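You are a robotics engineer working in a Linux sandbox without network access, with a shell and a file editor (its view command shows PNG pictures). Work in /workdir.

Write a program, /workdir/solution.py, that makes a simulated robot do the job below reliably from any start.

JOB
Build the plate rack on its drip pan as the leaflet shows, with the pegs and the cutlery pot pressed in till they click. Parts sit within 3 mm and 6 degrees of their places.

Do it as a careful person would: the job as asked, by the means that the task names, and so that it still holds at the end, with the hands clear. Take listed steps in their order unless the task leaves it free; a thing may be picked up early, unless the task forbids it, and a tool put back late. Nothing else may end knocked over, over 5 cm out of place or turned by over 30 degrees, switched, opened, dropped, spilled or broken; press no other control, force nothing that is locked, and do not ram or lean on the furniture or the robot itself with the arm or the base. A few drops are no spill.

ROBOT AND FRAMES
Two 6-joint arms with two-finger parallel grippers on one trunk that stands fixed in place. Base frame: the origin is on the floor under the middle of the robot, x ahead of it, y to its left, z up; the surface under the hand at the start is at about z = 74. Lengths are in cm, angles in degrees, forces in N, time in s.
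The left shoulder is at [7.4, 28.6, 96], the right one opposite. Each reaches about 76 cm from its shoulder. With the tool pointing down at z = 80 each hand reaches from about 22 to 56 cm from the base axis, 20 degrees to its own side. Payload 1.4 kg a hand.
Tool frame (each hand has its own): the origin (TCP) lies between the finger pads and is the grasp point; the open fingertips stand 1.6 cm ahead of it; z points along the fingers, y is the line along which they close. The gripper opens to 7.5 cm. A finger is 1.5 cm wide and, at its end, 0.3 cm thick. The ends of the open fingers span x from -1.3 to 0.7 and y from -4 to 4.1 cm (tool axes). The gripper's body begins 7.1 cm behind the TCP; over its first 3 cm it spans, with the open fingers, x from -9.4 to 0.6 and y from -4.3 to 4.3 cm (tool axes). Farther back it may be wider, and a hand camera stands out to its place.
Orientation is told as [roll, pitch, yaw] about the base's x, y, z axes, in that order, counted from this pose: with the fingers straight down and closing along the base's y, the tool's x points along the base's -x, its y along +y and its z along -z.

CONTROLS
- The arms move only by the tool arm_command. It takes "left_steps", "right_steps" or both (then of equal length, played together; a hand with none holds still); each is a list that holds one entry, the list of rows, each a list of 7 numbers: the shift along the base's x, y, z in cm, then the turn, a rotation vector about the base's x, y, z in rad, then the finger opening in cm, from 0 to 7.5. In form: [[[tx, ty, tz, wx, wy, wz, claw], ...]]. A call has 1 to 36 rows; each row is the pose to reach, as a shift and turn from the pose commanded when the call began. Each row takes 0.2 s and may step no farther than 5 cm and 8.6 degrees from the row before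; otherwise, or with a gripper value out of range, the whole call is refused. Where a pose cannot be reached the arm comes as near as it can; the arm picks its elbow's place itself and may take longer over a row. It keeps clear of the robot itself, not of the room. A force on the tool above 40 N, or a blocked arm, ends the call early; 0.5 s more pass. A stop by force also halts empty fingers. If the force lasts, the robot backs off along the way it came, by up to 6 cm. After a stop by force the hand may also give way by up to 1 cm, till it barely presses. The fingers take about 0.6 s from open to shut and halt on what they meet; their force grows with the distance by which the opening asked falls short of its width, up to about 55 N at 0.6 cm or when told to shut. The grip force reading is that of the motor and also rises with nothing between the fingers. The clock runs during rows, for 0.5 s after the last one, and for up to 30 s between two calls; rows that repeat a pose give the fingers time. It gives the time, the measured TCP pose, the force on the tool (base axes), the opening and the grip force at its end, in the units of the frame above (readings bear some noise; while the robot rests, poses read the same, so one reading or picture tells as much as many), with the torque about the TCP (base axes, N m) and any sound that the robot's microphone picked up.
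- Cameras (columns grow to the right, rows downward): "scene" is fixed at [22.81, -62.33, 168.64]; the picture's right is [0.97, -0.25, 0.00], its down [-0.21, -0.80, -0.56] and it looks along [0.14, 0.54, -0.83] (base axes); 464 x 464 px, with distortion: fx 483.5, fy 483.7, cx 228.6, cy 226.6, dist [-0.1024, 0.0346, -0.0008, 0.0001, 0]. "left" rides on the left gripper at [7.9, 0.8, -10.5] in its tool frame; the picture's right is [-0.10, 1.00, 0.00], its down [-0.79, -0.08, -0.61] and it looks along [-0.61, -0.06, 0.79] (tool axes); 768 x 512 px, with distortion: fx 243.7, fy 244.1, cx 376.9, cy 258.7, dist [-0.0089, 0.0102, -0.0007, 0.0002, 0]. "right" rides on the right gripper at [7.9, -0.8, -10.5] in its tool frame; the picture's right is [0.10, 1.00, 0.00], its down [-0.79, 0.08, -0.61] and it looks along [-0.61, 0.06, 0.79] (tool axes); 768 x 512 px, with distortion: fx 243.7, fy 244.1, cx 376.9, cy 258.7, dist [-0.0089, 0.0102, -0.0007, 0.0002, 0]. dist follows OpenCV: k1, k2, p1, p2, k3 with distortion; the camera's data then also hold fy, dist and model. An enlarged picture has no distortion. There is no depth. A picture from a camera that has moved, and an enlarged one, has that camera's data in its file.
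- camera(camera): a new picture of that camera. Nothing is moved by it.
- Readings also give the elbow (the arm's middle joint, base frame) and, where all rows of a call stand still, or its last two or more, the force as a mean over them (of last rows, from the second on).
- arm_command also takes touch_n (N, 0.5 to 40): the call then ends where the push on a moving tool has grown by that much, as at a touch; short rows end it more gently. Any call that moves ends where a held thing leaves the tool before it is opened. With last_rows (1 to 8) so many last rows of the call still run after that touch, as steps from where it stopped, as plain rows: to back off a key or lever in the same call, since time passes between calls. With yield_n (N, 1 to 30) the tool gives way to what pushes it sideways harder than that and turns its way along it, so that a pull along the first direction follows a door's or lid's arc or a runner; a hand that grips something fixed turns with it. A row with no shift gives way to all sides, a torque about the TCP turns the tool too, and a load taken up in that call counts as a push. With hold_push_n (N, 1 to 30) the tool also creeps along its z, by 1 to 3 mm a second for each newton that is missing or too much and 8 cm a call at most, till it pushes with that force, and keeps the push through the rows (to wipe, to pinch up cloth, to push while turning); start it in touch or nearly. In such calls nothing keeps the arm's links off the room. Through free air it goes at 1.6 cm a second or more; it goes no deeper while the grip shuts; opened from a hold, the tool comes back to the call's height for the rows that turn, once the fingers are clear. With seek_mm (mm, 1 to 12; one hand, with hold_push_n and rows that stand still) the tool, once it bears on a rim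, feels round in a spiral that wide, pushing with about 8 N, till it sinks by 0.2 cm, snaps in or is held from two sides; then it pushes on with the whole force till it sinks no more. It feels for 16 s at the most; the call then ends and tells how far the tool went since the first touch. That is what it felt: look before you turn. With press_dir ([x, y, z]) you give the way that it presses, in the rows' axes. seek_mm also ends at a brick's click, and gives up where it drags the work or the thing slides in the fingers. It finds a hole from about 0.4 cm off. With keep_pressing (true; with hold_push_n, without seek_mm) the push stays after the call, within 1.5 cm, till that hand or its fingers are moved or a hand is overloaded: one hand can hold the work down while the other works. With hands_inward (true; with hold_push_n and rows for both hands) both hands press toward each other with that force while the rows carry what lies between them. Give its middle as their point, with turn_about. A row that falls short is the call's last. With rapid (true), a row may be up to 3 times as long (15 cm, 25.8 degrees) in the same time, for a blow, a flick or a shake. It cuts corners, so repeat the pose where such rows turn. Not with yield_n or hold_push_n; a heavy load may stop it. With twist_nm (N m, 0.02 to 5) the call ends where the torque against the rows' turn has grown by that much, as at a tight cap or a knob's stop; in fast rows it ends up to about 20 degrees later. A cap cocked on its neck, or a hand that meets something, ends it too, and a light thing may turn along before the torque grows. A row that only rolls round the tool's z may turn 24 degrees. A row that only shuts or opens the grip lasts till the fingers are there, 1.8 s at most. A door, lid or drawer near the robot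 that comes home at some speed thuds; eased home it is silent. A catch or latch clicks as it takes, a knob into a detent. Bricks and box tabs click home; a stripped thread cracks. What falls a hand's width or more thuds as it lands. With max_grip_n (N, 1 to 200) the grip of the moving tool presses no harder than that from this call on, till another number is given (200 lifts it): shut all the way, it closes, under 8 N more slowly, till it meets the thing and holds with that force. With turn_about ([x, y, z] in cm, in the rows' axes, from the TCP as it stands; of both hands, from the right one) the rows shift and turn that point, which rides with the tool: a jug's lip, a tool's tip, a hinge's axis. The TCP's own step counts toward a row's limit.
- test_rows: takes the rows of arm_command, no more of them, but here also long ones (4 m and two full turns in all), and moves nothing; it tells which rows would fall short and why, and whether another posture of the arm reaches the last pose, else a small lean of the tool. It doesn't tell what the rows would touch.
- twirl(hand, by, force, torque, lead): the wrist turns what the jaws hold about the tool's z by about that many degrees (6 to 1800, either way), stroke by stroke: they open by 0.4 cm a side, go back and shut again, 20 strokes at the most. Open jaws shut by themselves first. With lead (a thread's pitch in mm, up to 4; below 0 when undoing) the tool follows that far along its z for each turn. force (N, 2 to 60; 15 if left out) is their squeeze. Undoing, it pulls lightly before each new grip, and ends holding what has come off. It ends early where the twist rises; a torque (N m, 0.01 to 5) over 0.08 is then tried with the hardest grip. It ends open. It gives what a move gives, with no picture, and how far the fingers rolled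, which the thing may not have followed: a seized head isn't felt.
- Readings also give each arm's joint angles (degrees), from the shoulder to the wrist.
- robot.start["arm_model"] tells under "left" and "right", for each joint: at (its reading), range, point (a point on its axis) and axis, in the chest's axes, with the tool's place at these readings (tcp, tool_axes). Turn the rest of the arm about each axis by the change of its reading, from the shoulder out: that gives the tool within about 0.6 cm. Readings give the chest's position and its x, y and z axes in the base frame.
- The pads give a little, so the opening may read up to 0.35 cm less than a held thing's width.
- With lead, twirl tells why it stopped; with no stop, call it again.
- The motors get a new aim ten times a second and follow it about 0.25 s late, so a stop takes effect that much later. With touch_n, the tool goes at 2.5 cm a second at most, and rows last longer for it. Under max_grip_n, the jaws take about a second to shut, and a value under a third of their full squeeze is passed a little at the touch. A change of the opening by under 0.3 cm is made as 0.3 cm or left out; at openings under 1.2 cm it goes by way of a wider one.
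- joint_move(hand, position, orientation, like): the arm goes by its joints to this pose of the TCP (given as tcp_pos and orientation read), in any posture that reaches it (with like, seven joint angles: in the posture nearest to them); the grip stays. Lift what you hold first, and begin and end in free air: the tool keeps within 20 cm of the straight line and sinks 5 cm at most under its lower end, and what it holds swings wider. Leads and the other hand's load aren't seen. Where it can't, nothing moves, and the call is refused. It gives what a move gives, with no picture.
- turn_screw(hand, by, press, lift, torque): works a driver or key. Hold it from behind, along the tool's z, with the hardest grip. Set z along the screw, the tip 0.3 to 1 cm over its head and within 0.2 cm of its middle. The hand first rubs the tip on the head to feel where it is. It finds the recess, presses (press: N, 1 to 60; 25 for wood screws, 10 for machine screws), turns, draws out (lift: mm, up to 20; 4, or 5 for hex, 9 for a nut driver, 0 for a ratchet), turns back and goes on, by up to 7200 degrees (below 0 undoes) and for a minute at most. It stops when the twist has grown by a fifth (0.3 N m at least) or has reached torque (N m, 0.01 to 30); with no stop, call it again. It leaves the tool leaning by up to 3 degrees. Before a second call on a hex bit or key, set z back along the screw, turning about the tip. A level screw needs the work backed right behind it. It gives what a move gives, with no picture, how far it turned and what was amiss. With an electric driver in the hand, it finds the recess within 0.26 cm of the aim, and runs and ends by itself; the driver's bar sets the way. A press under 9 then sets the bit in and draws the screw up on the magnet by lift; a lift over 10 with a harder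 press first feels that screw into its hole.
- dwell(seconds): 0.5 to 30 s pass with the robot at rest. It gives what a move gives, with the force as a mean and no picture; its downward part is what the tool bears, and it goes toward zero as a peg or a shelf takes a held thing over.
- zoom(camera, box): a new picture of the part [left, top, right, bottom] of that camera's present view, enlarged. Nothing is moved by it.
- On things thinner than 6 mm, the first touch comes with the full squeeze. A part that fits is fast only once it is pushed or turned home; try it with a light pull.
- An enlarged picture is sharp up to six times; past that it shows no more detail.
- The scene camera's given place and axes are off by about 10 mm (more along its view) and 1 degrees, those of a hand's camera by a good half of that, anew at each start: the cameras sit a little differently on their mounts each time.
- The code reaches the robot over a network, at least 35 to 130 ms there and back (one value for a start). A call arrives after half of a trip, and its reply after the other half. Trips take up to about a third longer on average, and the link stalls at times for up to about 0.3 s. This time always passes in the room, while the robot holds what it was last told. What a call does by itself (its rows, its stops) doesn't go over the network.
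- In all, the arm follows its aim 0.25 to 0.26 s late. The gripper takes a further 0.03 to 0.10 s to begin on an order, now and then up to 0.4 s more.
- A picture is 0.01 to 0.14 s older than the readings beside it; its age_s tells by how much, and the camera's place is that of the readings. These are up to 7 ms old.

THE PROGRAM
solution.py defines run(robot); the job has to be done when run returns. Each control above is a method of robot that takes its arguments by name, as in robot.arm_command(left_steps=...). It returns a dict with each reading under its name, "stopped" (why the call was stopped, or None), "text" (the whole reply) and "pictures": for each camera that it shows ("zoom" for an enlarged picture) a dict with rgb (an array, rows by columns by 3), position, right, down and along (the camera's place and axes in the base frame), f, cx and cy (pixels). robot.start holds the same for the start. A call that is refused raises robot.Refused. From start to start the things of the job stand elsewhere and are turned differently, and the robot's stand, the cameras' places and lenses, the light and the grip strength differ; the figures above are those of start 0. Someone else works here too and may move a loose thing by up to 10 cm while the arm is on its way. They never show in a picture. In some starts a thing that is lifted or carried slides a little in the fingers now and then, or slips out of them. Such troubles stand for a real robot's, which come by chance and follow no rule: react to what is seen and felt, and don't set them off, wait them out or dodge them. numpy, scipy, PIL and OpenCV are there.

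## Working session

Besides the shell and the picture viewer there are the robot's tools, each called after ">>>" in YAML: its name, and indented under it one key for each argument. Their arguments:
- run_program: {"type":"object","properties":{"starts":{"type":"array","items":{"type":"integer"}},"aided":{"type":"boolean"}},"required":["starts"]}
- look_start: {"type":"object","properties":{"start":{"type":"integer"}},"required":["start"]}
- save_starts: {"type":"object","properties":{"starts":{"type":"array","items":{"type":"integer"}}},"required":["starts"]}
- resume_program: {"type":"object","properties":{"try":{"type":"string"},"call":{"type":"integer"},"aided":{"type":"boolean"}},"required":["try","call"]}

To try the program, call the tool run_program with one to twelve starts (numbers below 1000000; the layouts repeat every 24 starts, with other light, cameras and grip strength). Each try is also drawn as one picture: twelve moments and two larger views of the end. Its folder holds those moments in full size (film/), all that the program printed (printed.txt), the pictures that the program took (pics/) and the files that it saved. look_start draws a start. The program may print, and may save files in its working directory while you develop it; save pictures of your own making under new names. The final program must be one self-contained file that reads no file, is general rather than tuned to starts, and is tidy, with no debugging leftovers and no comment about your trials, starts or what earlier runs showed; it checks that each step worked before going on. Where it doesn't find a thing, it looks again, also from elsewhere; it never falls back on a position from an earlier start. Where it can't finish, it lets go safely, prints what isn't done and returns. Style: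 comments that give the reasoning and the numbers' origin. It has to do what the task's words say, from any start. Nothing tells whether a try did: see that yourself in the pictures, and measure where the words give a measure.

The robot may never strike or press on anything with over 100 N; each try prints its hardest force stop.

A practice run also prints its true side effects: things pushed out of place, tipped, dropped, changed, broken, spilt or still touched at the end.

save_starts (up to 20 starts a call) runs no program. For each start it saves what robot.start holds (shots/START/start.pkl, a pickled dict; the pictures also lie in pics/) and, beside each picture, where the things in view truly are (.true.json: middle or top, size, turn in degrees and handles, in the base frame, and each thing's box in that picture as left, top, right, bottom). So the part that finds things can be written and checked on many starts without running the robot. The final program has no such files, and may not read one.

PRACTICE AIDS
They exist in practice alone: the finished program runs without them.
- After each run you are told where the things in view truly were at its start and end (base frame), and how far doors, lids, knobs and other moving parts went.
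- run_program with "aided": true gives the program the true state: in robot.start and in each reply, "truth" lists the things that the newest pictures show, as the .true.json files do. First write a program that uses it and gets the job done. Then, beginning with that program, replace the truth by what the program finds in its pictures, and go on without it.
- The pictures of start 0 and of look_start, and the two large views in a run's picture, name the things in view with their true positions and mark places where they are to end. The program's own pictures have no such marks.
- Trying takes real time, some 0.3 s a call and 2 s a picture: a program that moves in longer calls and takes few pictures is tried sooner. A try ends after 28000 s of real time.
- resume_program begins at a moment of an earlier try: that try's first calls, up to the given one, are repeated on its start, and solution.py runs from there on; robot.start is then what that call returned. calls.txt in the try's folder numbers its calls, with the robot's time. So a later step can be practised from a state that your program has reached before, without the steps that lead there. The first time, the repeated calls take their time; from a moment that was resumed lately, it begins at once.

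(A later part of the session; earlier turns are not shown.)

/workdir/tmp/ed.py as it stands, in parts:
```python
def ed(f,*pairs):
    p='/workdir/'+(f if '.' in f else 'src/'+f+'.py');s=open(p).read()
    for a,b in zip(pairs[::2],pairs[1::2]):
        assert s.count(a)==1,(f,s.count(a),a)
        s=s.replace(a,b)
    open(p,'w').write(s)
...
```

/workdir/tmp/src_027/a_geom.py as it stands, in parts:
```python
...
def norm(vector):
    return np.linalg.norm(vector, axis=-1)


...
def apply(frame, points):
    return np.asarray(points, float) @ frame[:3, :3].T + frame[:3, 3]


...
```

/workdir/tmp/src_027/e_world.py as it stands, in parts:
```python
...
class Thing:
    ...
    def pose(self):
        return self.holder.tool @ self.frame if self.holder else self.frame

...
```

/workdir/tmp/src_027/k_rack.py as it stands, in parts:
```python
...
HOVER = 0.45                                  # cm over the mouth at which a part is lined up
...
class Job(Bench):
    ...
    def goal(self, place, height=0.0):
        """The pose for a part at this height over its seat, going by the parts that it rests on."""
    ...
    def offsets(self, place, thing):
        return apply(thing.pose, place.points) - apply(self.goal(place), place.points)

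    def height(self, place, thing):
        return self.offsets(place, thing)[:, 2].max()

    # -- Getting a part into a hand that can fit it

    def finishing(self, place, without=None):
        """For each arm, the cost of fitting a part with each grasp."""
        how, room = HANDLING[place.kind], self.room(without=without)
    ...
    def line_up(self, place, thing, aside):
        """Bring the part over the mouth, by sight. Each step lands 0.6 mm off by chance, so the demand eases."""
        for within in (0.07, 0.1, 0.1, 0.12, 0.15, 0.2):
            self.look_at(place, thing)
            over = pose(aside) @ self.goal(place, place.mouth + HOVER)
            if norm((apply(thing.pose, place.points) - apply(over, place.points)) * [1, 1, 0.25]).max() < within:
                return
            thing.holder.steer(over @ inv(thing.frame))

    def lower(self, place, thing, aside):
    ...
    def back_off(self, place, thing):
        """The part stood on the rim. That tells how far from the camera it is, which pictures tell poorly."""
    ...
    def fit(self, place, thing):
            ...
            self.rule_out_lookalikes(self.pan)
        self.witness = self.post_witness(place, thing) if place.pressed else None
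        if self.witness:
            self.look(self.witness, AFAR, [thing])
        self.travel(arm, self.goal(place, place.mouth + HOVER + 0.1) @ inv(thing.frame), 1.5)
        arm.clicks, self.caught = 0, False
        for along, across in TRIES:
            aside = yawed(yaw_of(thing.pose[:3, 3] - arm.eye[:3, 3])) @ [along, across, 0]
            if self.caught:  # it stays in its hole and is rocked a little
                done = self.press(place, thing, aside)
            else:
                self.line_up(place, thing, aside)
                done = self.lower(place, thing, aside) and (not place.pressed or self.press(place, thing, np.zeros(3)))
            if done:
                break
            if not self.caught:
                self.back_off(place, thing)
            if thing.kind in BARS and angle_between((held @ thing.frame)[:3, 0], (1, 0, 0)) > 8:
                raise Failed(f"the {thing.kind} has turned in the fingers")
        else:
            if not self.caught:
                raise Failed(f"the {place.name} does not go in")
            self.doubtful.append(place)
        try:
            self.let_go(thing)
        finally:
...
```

```bash
cd /workdir; cat src/i_find.py src/h_grasp.py
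```

```text
# ---------------------------------------------------------------------------------------------
# Finding a thing whose place is unknown
# ---------------------------------------------------------------------------------------------

TABLE_LOW, TABLE_HIGH = np.array([8, -70]), np.array([82, 86])  # all that the arms can get at
PLAN_LEVEL, PLAN_SCALE = TABLE_Z + 1.8, 8  # plans are drawn for the height of a rail, at 8 pixels a cm
ON_SOMETHING = TABLE_Z + 0.4               # midway between the table and a board
RISES = np.arange(-0.4, 4.5, 0.6)          # cm from there to where a part may lie, up to the top of the rails
CLUTTER = 64                               # of 255: how well lines meet edges or ridges by chance
CONVINCING = 0.40                          # things rate 0.55 to 0.8 where they are, and mostly under 0.4 elsewhere
WORTH_A_LOOK = 0.33                        # or as little as this where they show poorly
BEYOND_DOUBT = 0.60                        # but up to this where another thing's edges run alike


def edge_cues(plan):
    return plan.edge_maps(4)


def ridge_cues(plan):
    """Like the edge maps: how much more orange each spot is than both its sides, 1.1 cm off. A peg is
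    more so than the board by 7 or more in any light, and by 35 than the pan or the table."""
    tint, layers = cv2.GaussianBlur(plan.lab @ np.float32([0, 0.34, 0.94]) / LAB_UNIT, (0, 0), 2)[::2, ::2], []
    for angle in np.arange(EDGE_BINS) * math.pi / EDGE_BINS:
        aside = 1.1 * PLAN_SCALE / 2 * np.array([math.sin(angle), math.cos(angle)])
        sides = [ndimage.shift(tint, sign * aside, order=1, mode="nearest") for sign in (-1, 1)]
        contrast = np.maximum(0, tint - np.maximum(*sides))
        layers.append(255 * contrast / (contrast + 5))
    return np.uint8(layers)


def dot_cues(plan):
    """How thickly small dark dots lie, for every fourth pixel: the pot is known by its holes."""
    light = cv2.GaussianBlur(plan.lab[..., 0] / LAB_UNIT, (0, 0), 0.7)
    xx, yy, xy = (cv2.Sobel(light, -1, *order, scale=0.25) for order in ((2, 0), (0, 2), (1, 1)))
    hollow = np.maximum(0, (xx + yy) / 2 - np.hypot((xx - yy) / 2, xy)) ** 2 * (plan.covered == 0)
    return cv2.GaussianBlur(hollow / (hollow + 4), (0, 0), 1.5 * PLAN_SCALE)[None, ::4, ::4]


class Look:
    """What a kind of thing is sought by: its resting poses, the likeliest first, and how unsure they are (in its
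    own axes); the lines that show from above at one height, and the cues that they meet there; the turns
    that these lines cannot tell; the tilts (degrees) at which it may lie on other things; and whether it is green."""

    def __init__(self, rests, cov, rows, cues=edge_cues, turns=(0,), tilts=(), sweep=180, least=0.3, green=None):
        self.rests, self.cov, self.rows, self.cues, self.green = rests, cov, rows, cues, green
        self.turns, self.tilts, self.sweep, self.least = turns, tilts, sweep, least


def top_rows(kind, z):
    rows = SHAPES[kind].outline(np.array([0, 0, 1000.0]))
    return rows[(abs(rows[:, 2] - z) < 0.01) & (abs(rows[:, 5]) < 0.1)]


def lying(radius, middle):
    """A round part on its side, with its axis along x and the point `middle` of that axis over the origin."""
    return pose((-middle, 0, ON_SOMETHING + radius), turn([0, math.pi / 2, 0]))


def leaning_pot(degrees):
    """The pot tilted so far from upright, with its middle over the origin and its stub or its rim lowest."""
    tilt = math.radians(degrees)
    under = POT_RADIUS * math.sin(tilt) + POT_HEIGHT / 2 * abs(math.cos(tilt))
    return pose((ON_SOMETHING + under) * UP, turn([0, tilt, 0])) @ pose(-POT_HEIGHT / 2 * UP)


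def bar_look(kind, size, roll, green=False):
    """A bar lies flat, or rolled by about `roll` degrees along the edge of a board, or on its side after a fall."""
    rolled = [pose(1.5 * UP, turn([math.radians(side * roll), 0, 0])) @ pose(-1.5 * UP) for side in (0, -1, 1)]
    rests = [raised(rest, ON_SOMETHING) for rest in rolled + [on_side(size, side) for side in (-1, 1)]]
    return Look(rests, spread(0.5, (0.4 * roll, 2, 2)), top_rows(kind, size[2]), turns=(0, 180) if green else (0,),
                tilts=(0, 4, -4, 8, -8, 13, -13, 20, -20), green=green)


def peg_look(wood):
    """By the length of its bare wood. It may lean on the pot or on the pegs that still stand."""
    return Look([lying(PEG_RADIUS, (wood - TENON) / 2)], spread((0.5, 0.4, 1.0), (4, 6, 0.1)),
                stroke([(0, 0, -TENON), (0, 0, wood)], (0, 1, 0)), ridge_cues,
                turns=(0, 180), tilts=(0, 7, -7, 14, -14, 22, -22, 32, -32, 45, -45))


FLAT = spread((0.6, 0.6, 0.02), (0.02, 0.02, 2))
LOOKS = {
    "pan": Look([pose(TABLE_Z * UP)], FLAT, top_rows("pan", PAN_RIM)),
    "stand": Look([pose(TABLE_Z * UP)], FLAT, top_rows("stand", BOARD[2]), sweep=360),
    "foot": bar_look("foot", FOOT, 22),
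    "plain rail": bar_look("plain rail", RAIL, 16),
    "green rail": bar_look("plain rail", RAIL, 16, green=True),
    "long peg": peg_look(PEG_HEIGHT["long peg"]),
    "short peg": peg_look(PEG_HEIGHT["short peg"] - CAP_HEIGHT),
    "pot": Look([leaning_pot(tilt) for tilt in (90, 30, 65, 175, 115, 10, 145)], spread(0.8, (12, 8, 0.1)), None, dot_cues,
                turns=range(0, 360, 20), least=0.07),
}


def plan_of(view, solids, cues):
    """The view as from a camera in the same place that looks straight down, so that a flat outline
    looks alike wherever it lies. The known solids are masked, except the flat ones that others lie on."""
    foot = view.eye[:2, 3]
    low, high = np.maximum(TABLE_LOW, foot.round() - 48), np.minimum(TABLE_HIGH, foot.round() + 48)
    x, y = np.meshgrid(np.arange(low[0], high[0], 1 / PLAN_SCALE), np.arange(high[1], low[1], -1 / PLAN_SCALE))
    pixels = view.project(np.dstack([x, y, 0 * x + PLAN_LEVEL]))
    plan = View({"rgb": view.sample(pixels, view.rgb), "f": PLAN_SCALE * (view.eye[2, 3] - PLAN_LEVEL),
                 "cx": PLAN_SCALE * (foot[0] - low[0]), "cy": PLAN_SCALE * (high[1] - foot[1])},
                pose(view.eye[:3, 3], np.diag([1, -1, -1])))
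    plan.faint, plan.covered = view.faint, np.uint8(~view.shows(pixels))
    corners = np.array(list(itertools.product((-1, 1), repeat=3)))
    for shape, frame in solids:
        for middle, half in zip(shape.middles, shape.halves):
            points = np.minimum(apply(frame, middle + corners * (half + 0.15)), [np.inf, np.inf, view.eye[2, 3] - 8])
            if half[2] > 0.5:
                cv2.fillConvexPoly(plan.covered, cv2.convexHull(plan.project(points).astype(np.int32)), 1)
    plan.cues = cues(plan)
    plan.rgb = plan.lab = plan.edges = None  # some twenty plans are kept at once
    return plan


def line_scores(look, plan, yaws):
    """How well the lines meet their cues, for each yaw and every fourth pixel. What is masked gets
    the score of plain clutter, so that a thing is neither lost nor made up there."""
    pad, (height, width) = 25 * PLAN_SCALE // 2, plan.cues.shape[1:]
    maps = np.pad(np.where(plan.covered[::2, ::2], np.uint8(CLUTTER), plan.cues), ((0, 0), (pad, pad), (pad, pad)),
                  constant_values=CLUTTER)
    rows = look.rows[::len(look.rows) // 110 + 1]
    scores = np.zeros((len(yaws), height // 2, width // 2), np.float32)
    for score, yaw in zip(scores, yaws):
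        at, normal, _, _ = plan.lay_out(rows, pose((*plan.eye[:2, 3], 0), yawed(yaw)) @ look.rests[0])
        for layer, (x, y) in zip(edge_bins(normal), np.round((at - plan.centre) / 2).astype(int).clip(-pad, pad) + pad):
            score += maps[layer, y:y + height:2, x:x + width:2]
    return scores / (255 * len(rows))


def is_green(view, points):
    """By their hue: bare wood has 70 to 100 degrees in Lab, the green rail about 175."""
    pixels = view.project(points)
    shown = view.shows(pixels)
    return shown.any() and (yaw_of(np.median(view.sample(pixels[:, None], view.lab)[shown, 0, 1:], 0)) - 45) % 360 > 90


def sightings(look, view, plan):
    """The eight best spots in the view's plan, as scores and poses on the floor."""
    yaws = np.arange(0, look.sweep, 3.0)
    scores = plan.cues if look.rows is None else line_scores(look, plan, yaws)
    level = apply(look.rests[0], (0, 0, 0) if look.rows is None else look.rows[0, :3])[2]
    peaks = np.argwhere((scores == ndimage.maximum_filter(scores, (7, 5, 5), mode="wrap")) & (scores > look.least))
    spots = [(scores[k, y, x], pose((*plan.on_level((4 * x + 0.5, 4 * y + 0.5), level)[:2], 0), yawed(yaws[k])))
             for k, y, x in peaks[np.argsort(-scores[tuple(peaks.T)])[:60]]]
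    top = np.linspace((-9, -0.7, level), (9, 0.7, level), 40)
    return [(score, spot) for score, spot in spots if look.green in (None, is_green(view, apply(spot, top)))][:8]


def cue_scores(look, frames, plans):
    """For each of the poses, by how much the look's lines meet their cues better than clutter does, over all the plans."""
    rows = look.rows[::len(look.rows) // 45 + 1]
    points, ahead = riding(frames, rows), riding(frames, rows[:, :3] + 0.1 * rows[:, 3:6])
    met, count = 0, 1.5  # what shows in few views scores less
    for plan in plans:
        at = plan.project(points)
        layers = edge_bins((plan.project(ahead) - at).reshape(-1, 2)[:, ::-1] * [1, -1]).reshape(at.shape[:2])
        weight = plan.shows(at) * min(1, 40 / norm(plan.eye[:3, 3] - points[0].mean(0))) ** 2  # far views are blurred
        x, y = np.moveaxis(at.clip(0, plan.size - 1).astype(int) // 2, -1, 0)
        met, count = met + (weight * (plan.cues[layers, y, x] - float(CLUTTER))).mean(1), count + weight.mean(1)
    return met / count / 255


def lifted(look, spot, eye, plans):
    """One view can't tell how high a sighting lies or how it slopes, so it is slid and tilted along
    the eye's lines of sight. Returns the best score over all the plans, and the spot that has it."""
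    level, along = apply(look.rests[0], look.rows[0, :3])[2], spot[:3, 0]
    middle = apply(spot, level * UP)
    sight = (eye - middle) / (eye - middle)[2]
    upward, moves = sight - (sight @ along) * along, np.array(list(itertools.product(RISES, np.radians(look.tilts))))
    spots = np.array([aligned(pose(middle + rise * sight, yawed(yaw_of(way))), 0, way) @ pose(-level * UP)
                      for rise, tilt in moves for way in [along + math.tan(tilt) * upward]])
    # Lying flat and low is the likeliest, and nothing reaches into the table.
    sunk = riding(spots @ look.rests[0], look.rows)[..., 2].min(1) < level - 0.8
    scores = cue_scores(look, spots @ look.rests[0], plans) - abs(moves) @ [0.008, 0.08] - sunk
    return scores.max(), spots[scores.argmax()]


def replay(views):
    """Each view in turn, while its arm is thought of as being where it took it."""
    for view in views:
        arm, now = view.arm, view.arm.q
        arm.q = view.q
        arm.unsettle(0)
        view.eye = arm.eye
        yield view
        arm.q = now
        arm.unsettle(0)


def can_lie(world, thing, room):
    """Nothing lies inside a fixture, passes through another part, or floats higher than a board would hold it."""
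    balls = thing.shape.balls()
    points = apply(thing.frame, balls[:, :3])
    parts = [other for other in world.things if other is not thing and other.kind in HANDLING and thing.kind in HANDLING]
    return (room.distance(apply(thing.frame, 0.6 * thing.shape.middles[:1]))[0] > -0.1
            and all(part.shape.distance(apply(inv(part.pose), points)).min() > 0 for part in parts)
            and (room.distance(points - (BOARD[2] + 0.7) * UP) < balls[:, 3]).any())


def rating(world, thing, views, room):
    """Fit the thing in the first view and, if it shows there, in the next three. Tells how well its outline
    and its marks meet edges. It rates lower if little of it shows, or far off its sighting; the other views have to agree."""
    if not all([world.see(thing, view, firm=True) for view in replay(views[:1])]):
        return 0
    first = thing.last_fit
    fits = [(True, first)] + [(world.see(thing, view, firm=True), thing.last_fit) for view in replay(views[1:4])]
    if not can_lie(world, thing, room):
        return 0
    met, marked = np.hstack([[fit.met, fit.marked] for _, fit in fits if fit])
    marked = marked if marked.any() else 1 - marked
    value = math.sqrt(met.sum() / (len(met) + 30) * (met @ marked) / (marked.sum() + 10)) - 0.002 * first.surprise
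    if value > WORTH_A_LOOK:
        fits += [(world.see(thing, view, firm=True), thing.last_fit) for view in replay(views[4:])]
    return value * (np.mean([shown for shown, fit in fits if fit]) > 0.45)


def candidates(look, views, plans):
    """Distinct spots, the likeliest first, each with the view that showed it and the others, the nearest first."""
    seen = [(*(lifted(look, spot, plan.eye[:3, 3], plans) if look.tilts else (score, spot)), view)
            for view, plan in zip(views, plans) for score, spot in sightings(look, view, plan)]
    taken = []
    for _, spot, view in sorted(seen, key=lambda sighting: -sighting[0]):
        middle = apply(spot, PLAN_LEVEL * UP)
        if sum(norm(middle - other) < 2.5 and abs(way @ spot[:3, 1]) < 0.12 for other, way in taken) < 2:
            taken.append((middle, spot[:3, 0]))
            yield spot, sorted(views, key=lambda other: (other is not view, not other.shows(other.project(middle), 20),
                                                         norm(other.eye[:3, 3] - middle)))


def find(world, thing, views, solids):
    """Enter the thing where the views show its kind best, among the known solids; tells whether they do show it."""
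    look, before, last = LOOKS[thing.kind], world.state(), thing.frame
    plans = [plan_of(view, solids, look.cues) for view in replay(views)]
    spots, best, state = list(itertools.islice(candidates(look, views, plans), 12)), 0, None

    def rate(frame, order, share):
        world.revert(before)
        thing.frame = frame
        world.enter(thing, share * (in_axes(frame) @ look.cov @ in_axes(frame).T + spread((0.5, 0.5, 0), 0)))
        return rating(world, thing, order, Room(solids))

    for rest in look.rests:
        for count, ((spot, order), yaw) in enumerate(itertools.product(spots, look.turns), 1):
            value = rate(spot @ pose(rotation=yawed(yaw)) @ rest, order, 1)
            if value > WORTH_A_LOOK and thing.kind == "pot":  # its sighting is rough, so the first fits were still on their way
                value = rate(thing.frame, order, 0.25)
            if value and "peg" in thing.kind:  # any two edges pass for its outline, but only its own colour ends where it does
                colour = cue_scores(look, np.array([thing.frame @ pose(z * UP) for z in (0, -11, 11)]), plans)
                value += 0.3 * (colour[0] - colour[1:].max())
            # What was moved or has fallen is mostly near by, and a place that proved false will not do better now.
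            trust = value * (1 if last is None else 1 - 0.002 * norm((thing.frame - last)[:2, 3]))
            trust *= 0.85 ** sum(norm(thing.frame[:3, 3] - point) < 11 for point in thing.given_up)
            if value > (CONVINCING if thing.searches < 3 else WORTH_A_LOOK) and trust > best:
                best, state = trust, world.state()
            if best > CONVINCING and count >= 6 and yaw == look.turns[-1]:
                break
        if best > BEYOND_DOUBT:
            break
    thing.frame = last
    world.revert(state or before)
    return state is not None


def agreement(world, views):
    """How many outline points of all the known things meet edges in the views."""
    return sum(thing.last_fit.score for view in replay(views) for thing in world.things if world.see(thing, view, firm=True))


def review(world, views):
    """Go over the views twice more with open mind. The first of them were read with the arms' errors
    still unknown, and an edge that was mistaken then would otherwise hold the filter off the truth."""
    for _ in range(2):
        for arm in {view.arm for view in views}:
            joints = arm.slot[:MOUNT.start]
            world.cov[np.ix_(joints, joints)] += ARM_PRIOR[:MOUNT.start, :MOUNT.start] / 4
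        for thing in world.things:
            world.loosen([thing], LOOKS[thing.kind].cov / 4)
        for view in replay(views):
            for thing in world.things:
                world.see(thing, view, firm=True)


# ---------------------------------------------------------------------------------------------
# Ways to hold the parts, and to pass them from hand to hand
# ---------------------------------------------------------------------------------------------

LIFT, BACK = 3.0, 7.0  # cm that a part rises to come free, and that the empty hand comes from along its fingers
HAND_OVER = 3.0        # what passing a part costs, in the units of the other costs
FORCES = (7, 13, 18, 22, 26, 30, 34)  # N to press with, one after the other; the task gives 6 to 30 for a push fit


class Handling:
    """How a kind of part is held: the least and the most that the fingers span on it, how much
    wider they open, the turns about its z that leave it looking the same, and the grasps. Each
    grasp is the tool's pose in the part's frame, with a cost for carrying and one for fitting."""

    def __init__(self, widths, spare, spins, grasps):
        self.widths, self.opening = widths, min(FULL_OPEN, max(widths) + spare)
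        self.spins = np.array([pose(rotation=yawed(spin)) for spin in spins])
        self.grasps, self.carrying, self.fitting = (np.array(column) for column in zip(*grasps))

    def fills(self, width):
        """Whether the fingers may be holding such a part; the pads give by up to 0.35 cm."""
        return min(self.widths) - 0.5 < width < max(self.widths) + 0.3

    def fits(self, grasp):
        """Whether the fingers come from far enough above the part to fit it."""
        return grasp[2, 2] < -0.3


def from_above(x, heading, lean, tips):
    """A tool pose over the point x of a part's length, with the fingertips' lowest corner at the height `tips`."""
    tilt = math.radians(lean)
    return tool_pose([x, 0, tips + 1.6 * math.cos(tilt) + 0.6 * abs(math.sin(tilt))], heading, lean)


def bar_grasps(reach):
    """Across the bar, with the fingertips 5 mm above its underside."""
    return [(from_above(x, heading, lean, 0.5), 0.02 * abs(lean - 10) + 0.012 * x * x, 0.01 * abs(lean - 10) + 0.05 * abs(x))
            for heading in (0, 180) for x in np.linspace(-reach, reach, 9) for lean in (-25, -12, 0, 10, 20, 30, 40, 48)]


def fallen_grasps(size, xs):
    """For a bar that lies on its side, clear of any pins. The other hand has to take it over."""
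    return [(inv(on_side(size, side)) @ from_above(x, heading, lean, 0.6), 1 + 0.02 * abs(lean - 10), np.inf)
            for side in (-1, 1) for heading in (0, 180) for x in xs for lean in (-12, 10, 35)]


def pin_grasps():
    """A foot that lies across the way of the arm, too far off for a steep hand or too near the chest, by a pin."""
    return [(tool_pose([x, 0, FOOT[2] + 0.7], heading, lean) @ pose((-0.3, 0, -1.2)),
             2.0 + 0.02 * abs(lean) + 0.2 * abs(x), 1.0 + 0.1 * abs(x))
            for x in PIN_X for heading in (60, 90, 120) for lean in (-35, -22, -10, 5, 25, 35, 45)]


def upright_grasps(heights, leans):
    """From above. At a lean of 11 degrees the softest joint, the wrist's pitch, stands right over the push."""
    return [(tool_pose([0, 0, z], 0, lean), 0.15 * k, 0.02 * abs(lean - 15) + 0.0006 * (lean - 15) ** 2)
            for k, z in enumerate(heights) for lean in leans]


def side_grasps(heights, radius):
    """For a round part that lies, with the fingertips 2.5 mm above what it lies on or higher.
    They don't serve to press it home, so the other hand has to take it over."""
    tools = [(from_above(0, 0, lean, max(-1.6, 0.25 - radius)), 0.3 + 0.02 * abs(lean - 10)) for lean in (-15, 0, 15, 30, 42)]
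    return [(pose(z * UP, turn([0, side * math.pi / 2, 0])) @ tool, cost, np.inf)
            for z in heights for side in (-1, 1) for tool, cost in tools]


BARS, ROUND = ("foot", "plain rail", "green rail"), range(0, 360, 10)
LEANS = (-12, 0, 15, 25, 33, 40, 46, 52, 57, 62)
HANDLING = {
    "foot": Handling([2 * PIN_RADIUS, FOOT[1]], 1.8, (0, 180), bar_grasps(8) + pin_grasps() + fallen_grasps(FOOT, (-3.4, 3.4))),
    "plain rail": Handling(RAIL[1:], 1.8, (0, 180), bar_grasps(12) + fallen_grasps(RAIL, (-5, 0, 5))),
    "green rail": Handling(RAIL[1:], 1.8, (0,), bar_grasps(12) + fallen_grasps(RAIL, (-5, 0, 5))),
    "long peg": Handling([2 * PEG_RADIUS], 1.9, ROUND,
                         upright_grasps((7.5, 9.2), LEANS) + side_grasps((1.2, 2.6, 4.8, 7, 8.4, 9.8), PEG_RADIUS)),
    "short peg": Handling([2 * PEG_RADIUS, 2 * CAP_RADIUS], 1.7, ROUND,
                          upright_grasps([PEG_HEIGHT["short peg"] - CAP_HEIGHT / 2], LEANS)
                          + side_grasps((1.2, 3, 5.8), PEG_RADIUS)),
    "pot": Handling([2 * POT_RADIUS], 1.7, ROUND, upright_grasps((6.6, 7.6), LEANS[:7]) + side_grasps((2.2, 4, 6.5), POT_RADIUS)),
}


def backed(tools, distance):
    return tools @ pose(-distance * UP)


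def strain(arm, tools, margin=1.0):
    """A cost for nearness to the joints' limits and for a bent wrist; inf where out of reach."""
    q = arm.joints_for(tools)
    slack = arm.linkage.slack(q)
    return np.where(slack > 4 * margin, 6 / np.maximum(slack, 3) + 0.3 * norm(q[..., 4:]), np.inf)


def tightness(clearance):
    return np.where(clearance > 0.2, 0.3 / np.maximum(clearance, 0.2), np.inf)


def blindness(arm, tools, points):
    """A cost for the share of a part's points that the chest hides from the hand's camera; inf
    if it hides the table at the fingertips as they come in or when they are there."""
    eyes = (np.array([tools, backed(tools, BACK)]) @ arm.mount)[..., :3, 3]
    hidden = np.mean([CHEST.hides(np.tile(point - [1, 0, 1], (len(tools), 1)), eyes[0]) for point in points], 0)
    return np.where(np.any([CHEST.hides(tools[:, :3, 3] - [1.5, 0, 2.5], eye) for eye in eyes], 0), np.inf, 6 * hidden)


def pushing_aims(arm, tools, force, through):
    """The joint readings to command for a push. With a leaning hand they aim several cm beyond its pose."""
    q = arm.joints_for(tools)
    return q - arm.linkage.push_torques(q, force, through) / STIFFNESS


def feebleness(arm, tools, through):
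    """A cost for each of the hardest pushes that the robot would decline, its aim being in the chest or out of range."""
    aims = np.array([pushing_aims(arm, tools, force, through) for force in FORCES[-3:]])
    free = np.array([nearness(CHEST, arm.linkage.chain(q)[0], hand_balls(FULL_OPEN)[-8:]) for q in aims])
    return [8, 2, 0.5] @ ((free < 0.5) | (arm.linkage.slack(aims) < 0))


def stances(arm, room, kind, frame, grasps, margin=1.0, pressed=False, aside=0):
    """For each grasp of a part that rests at this pose: the cost of its best spin, and that spin.
    Plans keep the full margins, so that a grasp that turns out a little off still serves. With
    `aside` the open fingers come down that far off the part's middle, to miss something beside it."""
    how, centred = HANDLING[kind], frame @ HANDLING[kind].spins @ grasps[:, None]
    tools, hand = centred @ pose((0, aside, 0)), hand_balls(how.opening)
    passed = np.array([tools, raised(tools, LIFT / 2), raised(tools, LIFT), backed(tools, BACK / 2), backed(tools, BACK)])
    # The fingers must point down and close about level.
    cost, within = np.full(tools.shape[:2], np.inf), (tools[..., 2, 2] < -0.3) & (abs(tools[..., 2, 1]) < 0.5)
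    cost[within] = strain(arm, passed[:, within], margin).max(0) + 3 * abs(tools[within][:, 2, 1])
    within = np.isfinite(cost)
    if within.any():
        free = room.clearance(arm, passed[:, within].reshape(-1, 4, 4), hand).reshape(len(passed), -1).min(0)
        shut = nearness(room, centred[within], hand_balls(max(how.widths) + 0.5))  # nothing else may get between the fingers
        cost[within] += tightness(np.where(shut > 0.05, free, np.minimum(free, shut)) + 0.6 * (1 - margin))
        cost[within] += blindness(arm, tools[within], apply(frame, SHAPES[kind].balls()[::3, :3]))
        if pressed:
            cost[within] += feebleness(arm, tools[within], frame[:3, 3])
        for tried in arm.tried:  # what failed once is shunned, within about 2 cm and 12 degrees
            off = (tools[within] - tried)[:, :3] / [0.3, 0.3, 0.3, 2]
            cost[within] += 1.5 * np.exp(-(off ** 2).sum((1, 2)))
    return cost.min(1), how.spins[cost.argmin(1)]


def meeting_poses(arm):
    """Tool poses high over the middle of the table, in which an arm can offer a part."""
    side = math.copysign(1, arm.linkage.base[1])
    tools = np.array([tool_pose([x, 4 * side, z], -side * heading, lean) @ pose(rotation=yawed(roll))
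                      for x, z in ((31, 100), (38, 102)) for heading in (20, 55, 90) for lean in (15, 40, 65, 90)
                      for roll in (-90, -45, 0, 45, 90)])
    cost = np.maximum(strain(arm, tools), strain(arm, backed(tools, BACK)))
    return tools[cost < 1.2], cost[cost < 1.2]


def takeovers(giver, taker, kind, grasp):
    """The giver holds a part by this grasp. For each meeting pose, and each grasp and spin of the
    taker: the cost of taking it over there. Also returns the meeting poses."""
    how = HANDLING[kind]
    theirs, (meetings, cost) = how.spins @ how.grasps[:, None], meeting_poses(giver)
    hand, free = hand_balls(how.opening), np.full(theirs.shape[:2], FAR)
    hand = np.r_[hand, hand_balls(min(how.widths))[hand[:, 2] > -4]]
    for mine, other in ((0, 0), (0, 2), (2, 0), (0, BACK), (BACK, 0)):
        tools = inv(backed(grasp, mine)) @ backed(theirs[free > 0.5], other)
        free[free > 0.5] = np.minimum(free[free > 0.5], nearness(Balls(hand), tools, hand))
    out = cost[:, None, None] + 2 * tightness(free - 0.29) + HAND_OVER + how.carrying[:, None]
    for costs, meeting in zip(out, meetings):
        tools = meeting @ inv(grasp) @ theirs[np.isfinite(costs)]
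        costs[np.isfinite(costs)] += np.maximum(strain(taker, tools), strain(taker, backed(tools, BACK)))
    return out, meetings
```

```bash
cd /workdir; cat dev/lg; cat runs/027_start117/printed.txt | head -30; grep -n "^\[\|find\|STOP\|FORCED" runs/027_start117/log.txt | cut -c1-170 | sed -n 1,200p | tail -70
```

```text
#!/bin/bash
# lg run [from [to]] : compact log
awk -v a=${2:-0} -v b=${3:-99999} '{ if (match($0,/\[[0-9]+\]/)) n=substr($0,RSTART+1,RLENGTH-2)+0; if (n>=a && n<=b) print }' /workdir/runs/*$1/log.txt | cut -c1-190
right foot: the left arm stopped: forced drop in row 5
right foot: the right foot is not seated
long peg in hole 3 of the middle rail: the plain rail did not show where expected
short peg in hole 2 of the front rail: the left arm stopped: forced drop in row 8
short peg in hole 3 of the front rail: no hand can bring a short peg to its place
short peg in hole 3 of the front rail: no hand can bring a short peg to its place
short peg in hole 3 of the front rail: no hand can bring a short peg to its place
short peg in hole 3 of the front rail: the short peg did not show where expected
short peg in hole 3 of the front rail: no hand can bring a short peg to its place
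short peg in hole 3 of the front rail: no hand can bring a short peg to its place
short peg in hole 3 of the front rail: no hand can bring a short peg to its place
Not done: short peg in hole 3 of the front rail, pot in hole 4 of the front rail
end 1439 calls 2185 s 93 min
987:[927] t1326 fetch short peg in hole 2 of the front rail
988:[927] t1326 choose short peg in hole 2 of the front rail
990:[927] t1326 pick left short peg [0.  0.  5.9]z[ 0.35  0.42 -0.84]
997:[936] t1342 fit short peg in hole 2 of the front rail short peg
998:  [938] FORCED DROP row 8
999:[938] t1342 recover the left arm stopped: forced drop in row 8
1000:[938] t1342 lose short peg
1001:[940] t1349 survey
1019:  find short peg False [ 47.2 -12.8  76.1]z[0. 0. 1.]  cpu 6
1020:[972] t1393 fetch short peg in hole 2 of the front rail
1021:[972] t1393 choose short peg in hole 2 of the front rail
1023:[972] t1393 pick right short peg [0.  0.  5.9]z[-0.22  0.6  -0.77]
1030:[980] t1409 fit short peg in hole 2 of the front rail short peg
1032:[982] t1414 post_witness short peg in hole 2 of the front rail short peg
1056:  [1005] STOP/SOUND None ['heard: snap']
1062:[1008] t1447 survey
1080:  find short peg False [ 47.2 -12.8  76.1]z[ 0.02 -0.04  1.  ]  cpu 5
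1081:[1042] t1500 survey
1099:  find short peg True [45.9 10.3 75.8]z[ 0.07  0.97 -0.25] yaw -85 cpu 7
1100:[1075] t1554 fetch short peg in hole 3 of the front rail
1101:[1075] t1554 choose short peg in hole 3 of the front rail
1102:[1075] t1554 recover no hand can bring a short peg to its place
1103:[1075] t1554 lose short peg
1104:[1075] t1554 survey
1122:  find short peg True [47.1 25.1 75.9]z[ 0.04 -1.   -0.01] yaw 91 cpu 6
1123:[1107] t1609 fetch short peg in hole 3 of the front rail
1124:[1107] t1609 choose short peg in hole 3 of the front rail
1125:[1107] t1609 recover no hand can bring a short peg to its place
1126:[1107] t1609 lose short peg
1127:[1107] t1609 survey
1145:  find short peg False [ 47.2 -12.8  76.1]z[ 0.04 -0.05  1.  ]  cpu 5
1146:[1140] t1664 survey
1164:  find short peg True [46.1 10.2 75.8]z[ 0.09  0.96 -0.26] yaw -93 cpu 7
1165:[1173] t1716 fetch short peg in hole 3 of the front rail
1166:[1173] t1716 choose short peg in hole 3 of the front rail
1167:[1173] t1716 recover no hand can bring a short peg to its place
1168:[1173] t1716 lose short peg
1169:[1173] t1716 survey
1187:  find short peg False [ 47.2 -12.8  76.1]z[-0.    0.02  1.  ]  cpu 5
1188:[1205] t1773 survey
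1206:  find short peg False [ 47.3 -12.8  76.1]z[ 0.02 -0.03  1.  ]  cpu 6
1207:[1238] t1826 survey
1225:  find short peg True [57.5 34.9 74.5]z[-1.    0.04  0.04] yaw -178 cpu 7
1226:[1271] t1880 fetch short peg in hole 3 of the front rail
1227:[1271] t1880 choose short peg in hole 3 of the front rail
1229:[1271] t1880 pick left short peg [-1.3  0.   3. ]z[ 0.97 -0.   -0.26]
1232:[1274] t1893 recover the short peg did not show where expected
1233:[1274] t1893 lose short peg
1234:[1275] t1896 survey
1252:  find short peg False [ 47.2 -12.8  76.1]z[0. 0. 1.]  cpu 7
1253:[1307] t1942 survey
1271:  find short peg False [ 47.3 -12.8  76.1]z[-0. -0.  1.]  cpu 6
1272:[1340] t1999 survey
1290:  find short peg True [48.6 24.2 76. ]z[ 0.22 -0.97 -0.11] yaw 93 cpu 8
1291:[1373] t2053 fetch short peg in hole 3 of the front rail
1292:[1373] t2053 choose short peg in hole 3 of the front rail
1293:[1373] t2053 recover no hand can bring a short peg to its place
1294:[1373] t2053 lose short peg
1295:[1373] t2053 survey
1313:  find short peg True [46.9 22.2 76.4]z[-0.11  0.98  0.18] yaw 97 cpu 8
1314:[1405] t2112 fetch short peg in hole 3 of the front rail
1315:[1405] t2112 choose short peg in hole 3 of the front rail
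1316:[1405] t2112 recover no hand can bring a short peg to its place
1317:[1405] t2112 lose short peg
1318:[1405] t2112 survey
1336:  find short peg True [ 31.  -21.2  73.9]z[-0.01 -1.    0.02] yaw -92 cpu 7
1337:[1438] t2174 fetch short peg in hole 3 of the front rail
1338:[1438] t2174 choose short peg in hole 3 of the front rail
1339:[1438] t2174 recover no hand can bring a short peg to its place
1340:[1438] t2174 lose short peg
```

```bash
cd /workdir; n=$(grep -n "plain rail did not show" runs/027_start117/log.txt | head -1 | cut -d: -f1); sed -n "$((n-45)),$((n+50))p" runs/027_start117/log.txt | cut -c1-200
```

```text
[507] t790 fetch long peg in hole 3 of the middle rail
[507] t790 choose long peg in hole 3 of the middle rail
   choose -> (right long peg [0.  0.  7.5]z[-0.12  0.71 -0.69])  
[507] t790 pick right long peg [0.  0.  7.5]z[-0.12  0.71 -0.69]
  [510] look r RK+65/51:0.10 pl+82/74:0.01 pa+58/59:0.05 st+67/62:0.06 po-32/20:0.09 lo+78/60:0.05
  [512] look r st+67/63:0.07 po-28/8:0.06 lo+85/66:0.01
  [513] steer [-0.15 -0.07  0.16] -> [ 0.08 -0.03  0.12] F [-2.9 -0.6  0.5] play -0.14
  [516] look r st+70/65:0.05 po+54/54:0.02 lo*+83/80:0.04
   pick -> None inhand [-0.    0.08  0.07  0.28 -0.24  0.07] w 1.15 
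   fetch -> long peg  
[516] t805 fit long peg in hole 3 of the middle rail long peg
  [518] look r RK+73/63:0.09 gr+76/74:0.03 pl+78/74:0.02 pl+81/79:0.03 fo+78/78:0.04 pa+58/67:0.06 lo*+68/59:0.03
[518] t810 post_witness long peg in hole 3 of the middle rail long peg
   post_witness -> left [41.6 21.1 86.4]z[ 0.58 -0.5  -0.64] 
  [520] look l RK+76/74:0.13 gr+88/88:0.06 pl+76/77:0.02 pl+78/65:0.03 fo+54/54:0.03 st+68/66:0.09 lo*+66/59:0.00
  [522] look r RK+81/80:0.04 gr+83/83:0.02 pl+80/81:0.01 pl+84/80:0.01 fo+66/66:0.00 pa+79/89:0.04 lo*+70/63:0.01
  [523] look l RK+76/74:0.04 gr+87/87:0.02 pl+75/76:0.03 pl+78/64:0.03 fo+59/59:0.03 st+67/64:0.04 lo*+60/46:0.01
  [524] steer [ 0.02 -0.03  0.31] -> [-0.04 -0.08 -0.1 ] F [-2.  -2.6 -0.4] play -0.09
  [525] look r RK+80/78:0.03 gr+83/83:0.01 pl+80/78:0.01 pl+83/78:0.01 fo+68/68:0.01 pa+72/88:0.02 lo*+70/63:0.01
  [526] look l RK+76/74:0.04 gr+87/87:0.02 pl+75/75:0.03 pl+78/65:0.04 fo+56/56:0.03 st+67/64:0.04 lo*+64/53:0.02
  [527] steer [-0.05 -0.1  -0.1 ] -> [ 0.02 -0.04 -0.01] F [-3.9 -3.7 -0.4] play -0.14
  [528] look r RK+80/78:0.03 gr+84/83:0.02 pl+80/80:0.01 pl+83/79:0.00 fo+70/70:0.01 pa+73/89:0.01 lo*+69/65:0.01
  [529] look l RK+76/75:0.05 gr+87/87:0.03 pl+75/76:0.04 pl+78/66:0.04 fo+55/55:0.04 st+67/65:0.05 lo*+65/53:0.03
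   line_up -> None [[0.02, -0.03, 1.62]] tilt 0.1 F [-3.9 -3.7 -0.4] 
  [530] steer* [ 0.01 -0.04  0.92] -> [0.02 0.01 0.27] F [0.8 0.5 4.8] play -0.14
  [531] steer* [0.02 0.01 0.6 ] -> [0.19 0.16 0.58] F [0.2 0.3 6.8] play -0.08
  [532] look r RK+80/76:0.11 gr+85/83:0.02 pl+81/75:0.01 pl+82/73:0.01 fo+59/59:0.01 pa+77/89:0.01 lo*+61/46:0.10
  [533] look l RK+75/74:0.07 gr+87/87:0.05 pl+74/72:0.06 pl+78/67:0.06 fo+54/54:0.05 st+67/65:0.06 lo*+68/60:0.22
   lower -> True [[0.08, 0.09, 1.08]] tilt 1.1 F [0.2 0.3 6.8] 
  [534] push 7 miss [ 0.11  0.08  0.    0.17 -0.26  0.16] F [0.1 0.6 9.8]
  [535] look r RK+79/75:0.02 gr+83/83:0.02 pl+80/74:0.01 pl+82/73:0.01 fo+57/57:0.01 pa+67/88:0.00 lo*+70/62:0.07
  [536] look l RK+67/65:0.05 gr+86/86:0.06 pl+72/69:0.04 pl+77/65:0.07 fo+48/48:0.04 st+67/64:0.06 lo*+64/59:0.16
  [537] steer* [ 0.05  0.08 -0.  ] -> [-0.08  0.02 -0.3 ] F [-1.7 -2.9 -0.9] play -0.07
  [537] push 0 miss [-0.08  0.02 -0.3  -0.3   0.47  0.25] F [-1.7 -2.9 -0.9]
   press -> False [[-0.15, -0.03, 0.73]] tilt 0.6 F [-1.7 -2.9 -0.9] 
  [538] steer [ 0.    0.   -0.92] -> [ 0.04  0.05 -0.48] F [-0.7 -1.5 -2.2] play -0.05
   back_off -> None [[-0.12, 0.01, 1.17]] tilt 0.7 F [-0.7 -1.5 -2.2] 
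  [539] look r RK+59/59:0.20 gr+84/84:0.05 pl+73/65:0.22 pl+83/74:0.05 fo+62/62:0.02 pa+66/89:0.03 lo*+63/40:0.05
  [540] look l RK+42/42:0.12 gr+87/87:0.09 pl+74/64:0.27! pl+77/66:0.08 fo+51/51:0.04 st+67/64:0.07 lo*+68/61:0.08
  [541] steer [-0.    0.04 -1.01] -> [-0.08  0.08 -0.24] F [ 1.1  0.3 -3.3] play 0.03
  [542] look r RK+56/53:0.05 gr+84/83:0.02 pl+53/39:0.59 pl+80/73:0.03 fo+67/67:0.01 pa+75/87:0.00 lo*+54/30:0.01
  [543] look l RK+41/39:0.03 gr+86/87:0.02 pl-49/7:0.21! pl+68/55:0.04 fo+53/45:0.10 st+49/45:0.07 lo*+59/43:0.03
  [544] steer [-0.42 -0.47 -0.4 ] -> [-0.19 -0.25  0.05] F [-4.6 -4.2 -0.8] play 0.14
  [545] look r RK+52/54:0.14 gr+84/82:0.03 pl-20/13:0.08 pl+74/76:0.04 fo+59/59:0.00 pa+78/86:0.01 lo*+56/35:0.03
  [546] look r RK+55/56:0.04 gr+80/83:0.02 pl-26/25:0.06 pl+73/73:0.02 fo+63/63:0.02 pa+62/73:0.02 lo*+52/29:0.01
[546] t839 recover the plain rail did not show where expected
[548] t844 survey
  [551] look l RK-40/27:0.55 st+65/58:0.12
  [553] look l RK-39/26:0.79 st+66/57:0.31 po-24/20:0.08
  [555] look l RK+43/36:0.19 gr+73/66:0.24 pl-49/8:0.23! pl+72/61:0.21 fo+50/50:0.13 pa+53/55:0.05 st+66/57:0.27 po+34/32:0.13
  [557] look l RK+42/35:0.16 gr+77/74:0.13 pl-17/9:0.04 pl+71/65:0.19 fo+58/58:0.06 fo+71/71:0.20 pa+42/44:0.02 st+72/72:0.10
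  [559] look l RK+46/34:0.08 gr+77/71:0.13 pl-44/9:0.24! pl+70/70:0.14 fo+55/55:0.03 fo+44/44:0.03 pa+59/65:0.10 st+67/58:0.03
  [561] look l RK-42/26:0.11 st+70/70:0.09
  [563] look l 
  [565] look l RK-35/12:0.23
  [567] look r RK+56/42:0.13 gr+81/75:0.08 pl+62/64:0.19 fo+64/64:0.10 fo+56/56:0.08 pa+62/74:0.09 st+69/63:0.19 po-29/26:0.10 lo*+76/72:0.04
  [569] look r RK+51/41:0.19 gr+81/77:0.06 pl+64/65:0.20! pl+73/68:0.10 fo+54/47:0.05 fo+48/48:0.02 pa+61/70:0.10 st+66/62:0.06 po-21/7:0.05 lo*+78/71:0.04
  [571] look r RK+62/54:0.17 gr+80/78:0.04 pl+73/69:0.09 pl+76/69:0.09 fo+57/56:0.05 fo+57/57:0.02 pa+63/69:0.06 st+71/65:0.05 lo*+74/70:0.03
  [573] look r RK+59/44:0.09 pl+78/70:0.08 pl+76/74:0.09 fo+57/52:0.06 pa+57/56:0.04 st+70/64:0.03 po-28/24:0.10 lo*+77/71:0.02
  [575] look r RK+66/53:0.23 gr+83/79:0.04 pl+82/81:0.04 pl+73/75:0.06 fo+56/50:0.04 pa+70/76:0.08 st+67/61:0.04 po+55/40:0.05 lo*+81/76:0.02
  [577] look r RK-50/31:0.18 st+67/61:0.09 po+48/51:0.11 lo*+81/76:0.01
  [579] look r po+59/54:0.40 lo*+74/68:0.01
  [581] look r st+70/68:0.11 po+46/21:0.02 lo*+77/70:0.01
   survey -> ..  cpu 7
[581] t895 fetch long peg in hole 3 of the middle rail
   fetch -> long peg  
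[581] t895 fit long peg in hole 3 of the middle rail long peg
  [583] look r RK+48/38:0.09 gr+80/73:0.10 pl+71/66:0.16 pl+71/69:0.04 fo+59/59:0.04 pa-32/34:0.10 lo*+64/56:0.01
[583] t902 post_witness long peg in hole 3 of the middle rail long peg
   post_witness -> left [40.2 17.3 86.9]z[ 0.71 -0.26 -0.65] 
  [585] look l RK+47/36:0.10 gr+83/85:0.08 pl+73/69:0.15 pl+66/61:0.17 fo+53/53:0.05 st-37/22:0.02 lo*+56/52:0.05
  [587] look r RK+63/47:0.06 gr+83/79:0.06 pl+76/74:0.05 pl+73/64:0.08 fo+61/61:0.03 pa-20/20:0.06 lo*+69/61:0.01
  [588] look l RK+64/60:0.07 gr+83/85:0.04 pl+77/72:0.03 pl+68/60:0.06 fo+51/56:0.03 st-43/28:0.02 lo*+65/57:0.04
  [589] steer [ 0.01 -0.03  0.3 ] -> [-0.01  0.01 -0.01] F [-2.6 -2.7  0.1] play 0.14
  [590] look r RK+65/51:0.05 gr+78/77:0.06 pl+77/75:0.03 pl+75/64:0.05 fo+66/66:0.02 pa-22/22:0.05 lo*+67/58:0.01
  [591] look l RK+66/61:0.05 gr+83/85:0.03 pl+76/73:0.02 pl+67/60:0.04 fo+52/55:0.02 st-47/31:0.02 lo*+60/49:0.02
   line_up -> None [[-0.02, 0.02, 1.61]] tilt 0.1 F [-2.6 -2.7  0.1] 
  [592] steer* [-0.03  0.03  0.9 ] -> [ 0.09 -0.    0.15] F [-1.9 -2.1  1.3] play 0.14
  [593] steer* [ 0.09 -0.    0.48] -> [0.16 0.05 0.36] F [-0.4 -0.1  3.5] play -0.08
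  [594] steer* [0.16 0.05 0.69] -> [0.15 0.06 0.47] F [-1.2 -1.4  4.8] play -0.08
  [595] look r RK+47/40:0.16 gr+74/83:0.07 pl+56/64:0.22 pl+73/64:0.12 fo+63/63:0.02 pa-21/19:0.04 lo*+65/49:0.00
  [596] look l RK+53/56:0.06 gr+84/86:0.02 pl+61/65:0.05 pl+70/62:0.06 fo+48/52:0.03 st+62/58:0.02 lo*+62/55:0.02
   lower -> True [[-0.05, -0.01, 0.66]] tilt 0.5 F [-1.2 -1.4  4.8] 
  [597] push 7 miss [-0.    0.02 -0.01  0.16 -0.02 -0.04] F [-3.2 -1.7  7.3]
  [598] look r RK+62/55:0.05 gr+74/83:0.07 pl+70/65:0.03 pl+75/64:0.07 fo+68/68:0.01 pa-26/23:0.03 lo*+69/56:0.00
  [599] look l RK+63/61:0.05 gr+84/86:0.02 pl+70/68:0.03 pl+70/63:0.05 fo+50/54:0.03 st+63/60:0.01 lo*+57/50:0.02
  [600] push 13 miss [-0.04 -0.   -0.21 -0.29  0.26  0.03] F [-2.8 -2.9 14. ]
  [601] look r RK+65/55:0.21 gr+74/83:0.06 pl+73/66:0.01 pl+75/64:0.06 fo+67/67:0.02 pa-23/24:0.01 lo*+65/51:0.01
  [602] look l RK+66/63:0.05 gr+85/86:0.03 pl+72/67:0.04 pl+71/64:0.05 fo+52/54:0.04 st+67/65:0.02 lo*+59/53:0.02
  [603] push 18 miss [-0.04 -0.09 -0.38 -0.57  0.2  -0.18] F [-1.3  1.3 19.7]
  [604] look r RK+66/55:0.46 gr+76/83:0.07 pl+73/64:0.02 pl+76/67:0.08 fo+66/66:0.01 pa-26/24:0.02 lo*+64/53:0.01
  [605] look l RK+65/61:0.06 gr+85/85:0.04 pl+69/63:0.05 pl+71/64:0.05 fo+48/52:0.05 st+62/66:0.02 lo*+61/53:0.02
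  [606] push 22 miss [ 0.11 -0.07 -0.21 -0.3  -0.1  -0.27] F [-0.4  1.4 23.2]
  [607] look r RK+62/52:0.35 gr+76/84:0.06 pl+73/63:0.06 pl+75/65:0.10 fo+66/66:0.02 pa-24/24:0.04 lo*+68/57:0.01
  [608] look l RK+63/59:0.06 gr+85/85:0.04 pl+67/55:0.05 pl+70/64:0.05 fo+51/55:0.06 st+65/66:0.03 lo*+59/49:0.02
  [609] push 26 miss [ 0.04 -0.08 -0.62 -0.76 -0.06 -0.1 ] F [ 0.6  1.6 23.1]
```

```bash
cd /workdir/tmp; cat ed.py; cat > e56.py <<'EOF'
from ed import *
ed('k_rack',
'''    def height(self, place, thing):
        return self.offsets(place, thing)[:, 2].max()
''',
'''    def height(self, place, thing):
        return self.offsets(place, thing)[:, 2].max()

    def inside(self, place, thing):
        """Whether a pressed part is past the mouth. There it may bind, so it is pressed on and never drawn back."""
        return place.pressed and (self.caught or self.height(place, thing) < place.mouth - 0.25)
''',
'''            over = pose(aside) @ self.goal(place, place.mouth + HOVER)
            if norm((apply(thing.pose, place.points) - apply(over, place.points)) * [1, 1, 0.25]).max() < within:
                return
''',
'''            over = pose(aside) @ self.goal(place, place.mouth + HOVER)
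            miss = norm((apply(thing.pose, place.points) - apply(over, place.points)) * [1, 1, 0.25]).max()
            if miss < within or self.inside(place, thing):
                return
''',
'''            if self.caught:  # it stays in its hole and is rocked a little
''',
'''            if self.inside(place, thing):  # it stays in its hole and is rocked a little
''',
'''            if not self.caught:
                self.back_off(place, thing)
''',
'''            if not self.inside(place, thing):
                self.back_off(place, thing)
''')
EOF
python e56.py; cd ..; grep -n "inside" src/k_rack.py
```

```text
def ed(f,*pairs):
    p='/workdir/'+(f if '.' in f else 'src/'+f+'.py');s=open(p).read()
    for a,b in zip(pairs[::2],pairs[1::2]):
        assert s.count(a)==1,(f,s.count(a),a)
        s=s.replace(a,b)
    open(p,'w').write(s)
def cut(f,a,b,new):
    """replace from marker a up to (not including) marker b (None = end)"""
    p='/workdir/'+(f if '.' in f else 'src/'+f+'.py');s=open(p).read();assert s.count(a)==1,(f,s.count(a),a)
    i=s.index(a);j=s.index(b,i) if b else len(s)
    open(p,'w').write(s[:i]+new+s[j:])
175:    def inside(self, place, thing):
288:            if miss < within or self.inside(place, thing):
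359:            if self.inside(place, thing):  # it stays in its hole and is rocked a little
366:            if not self.inside(place, thing):
```

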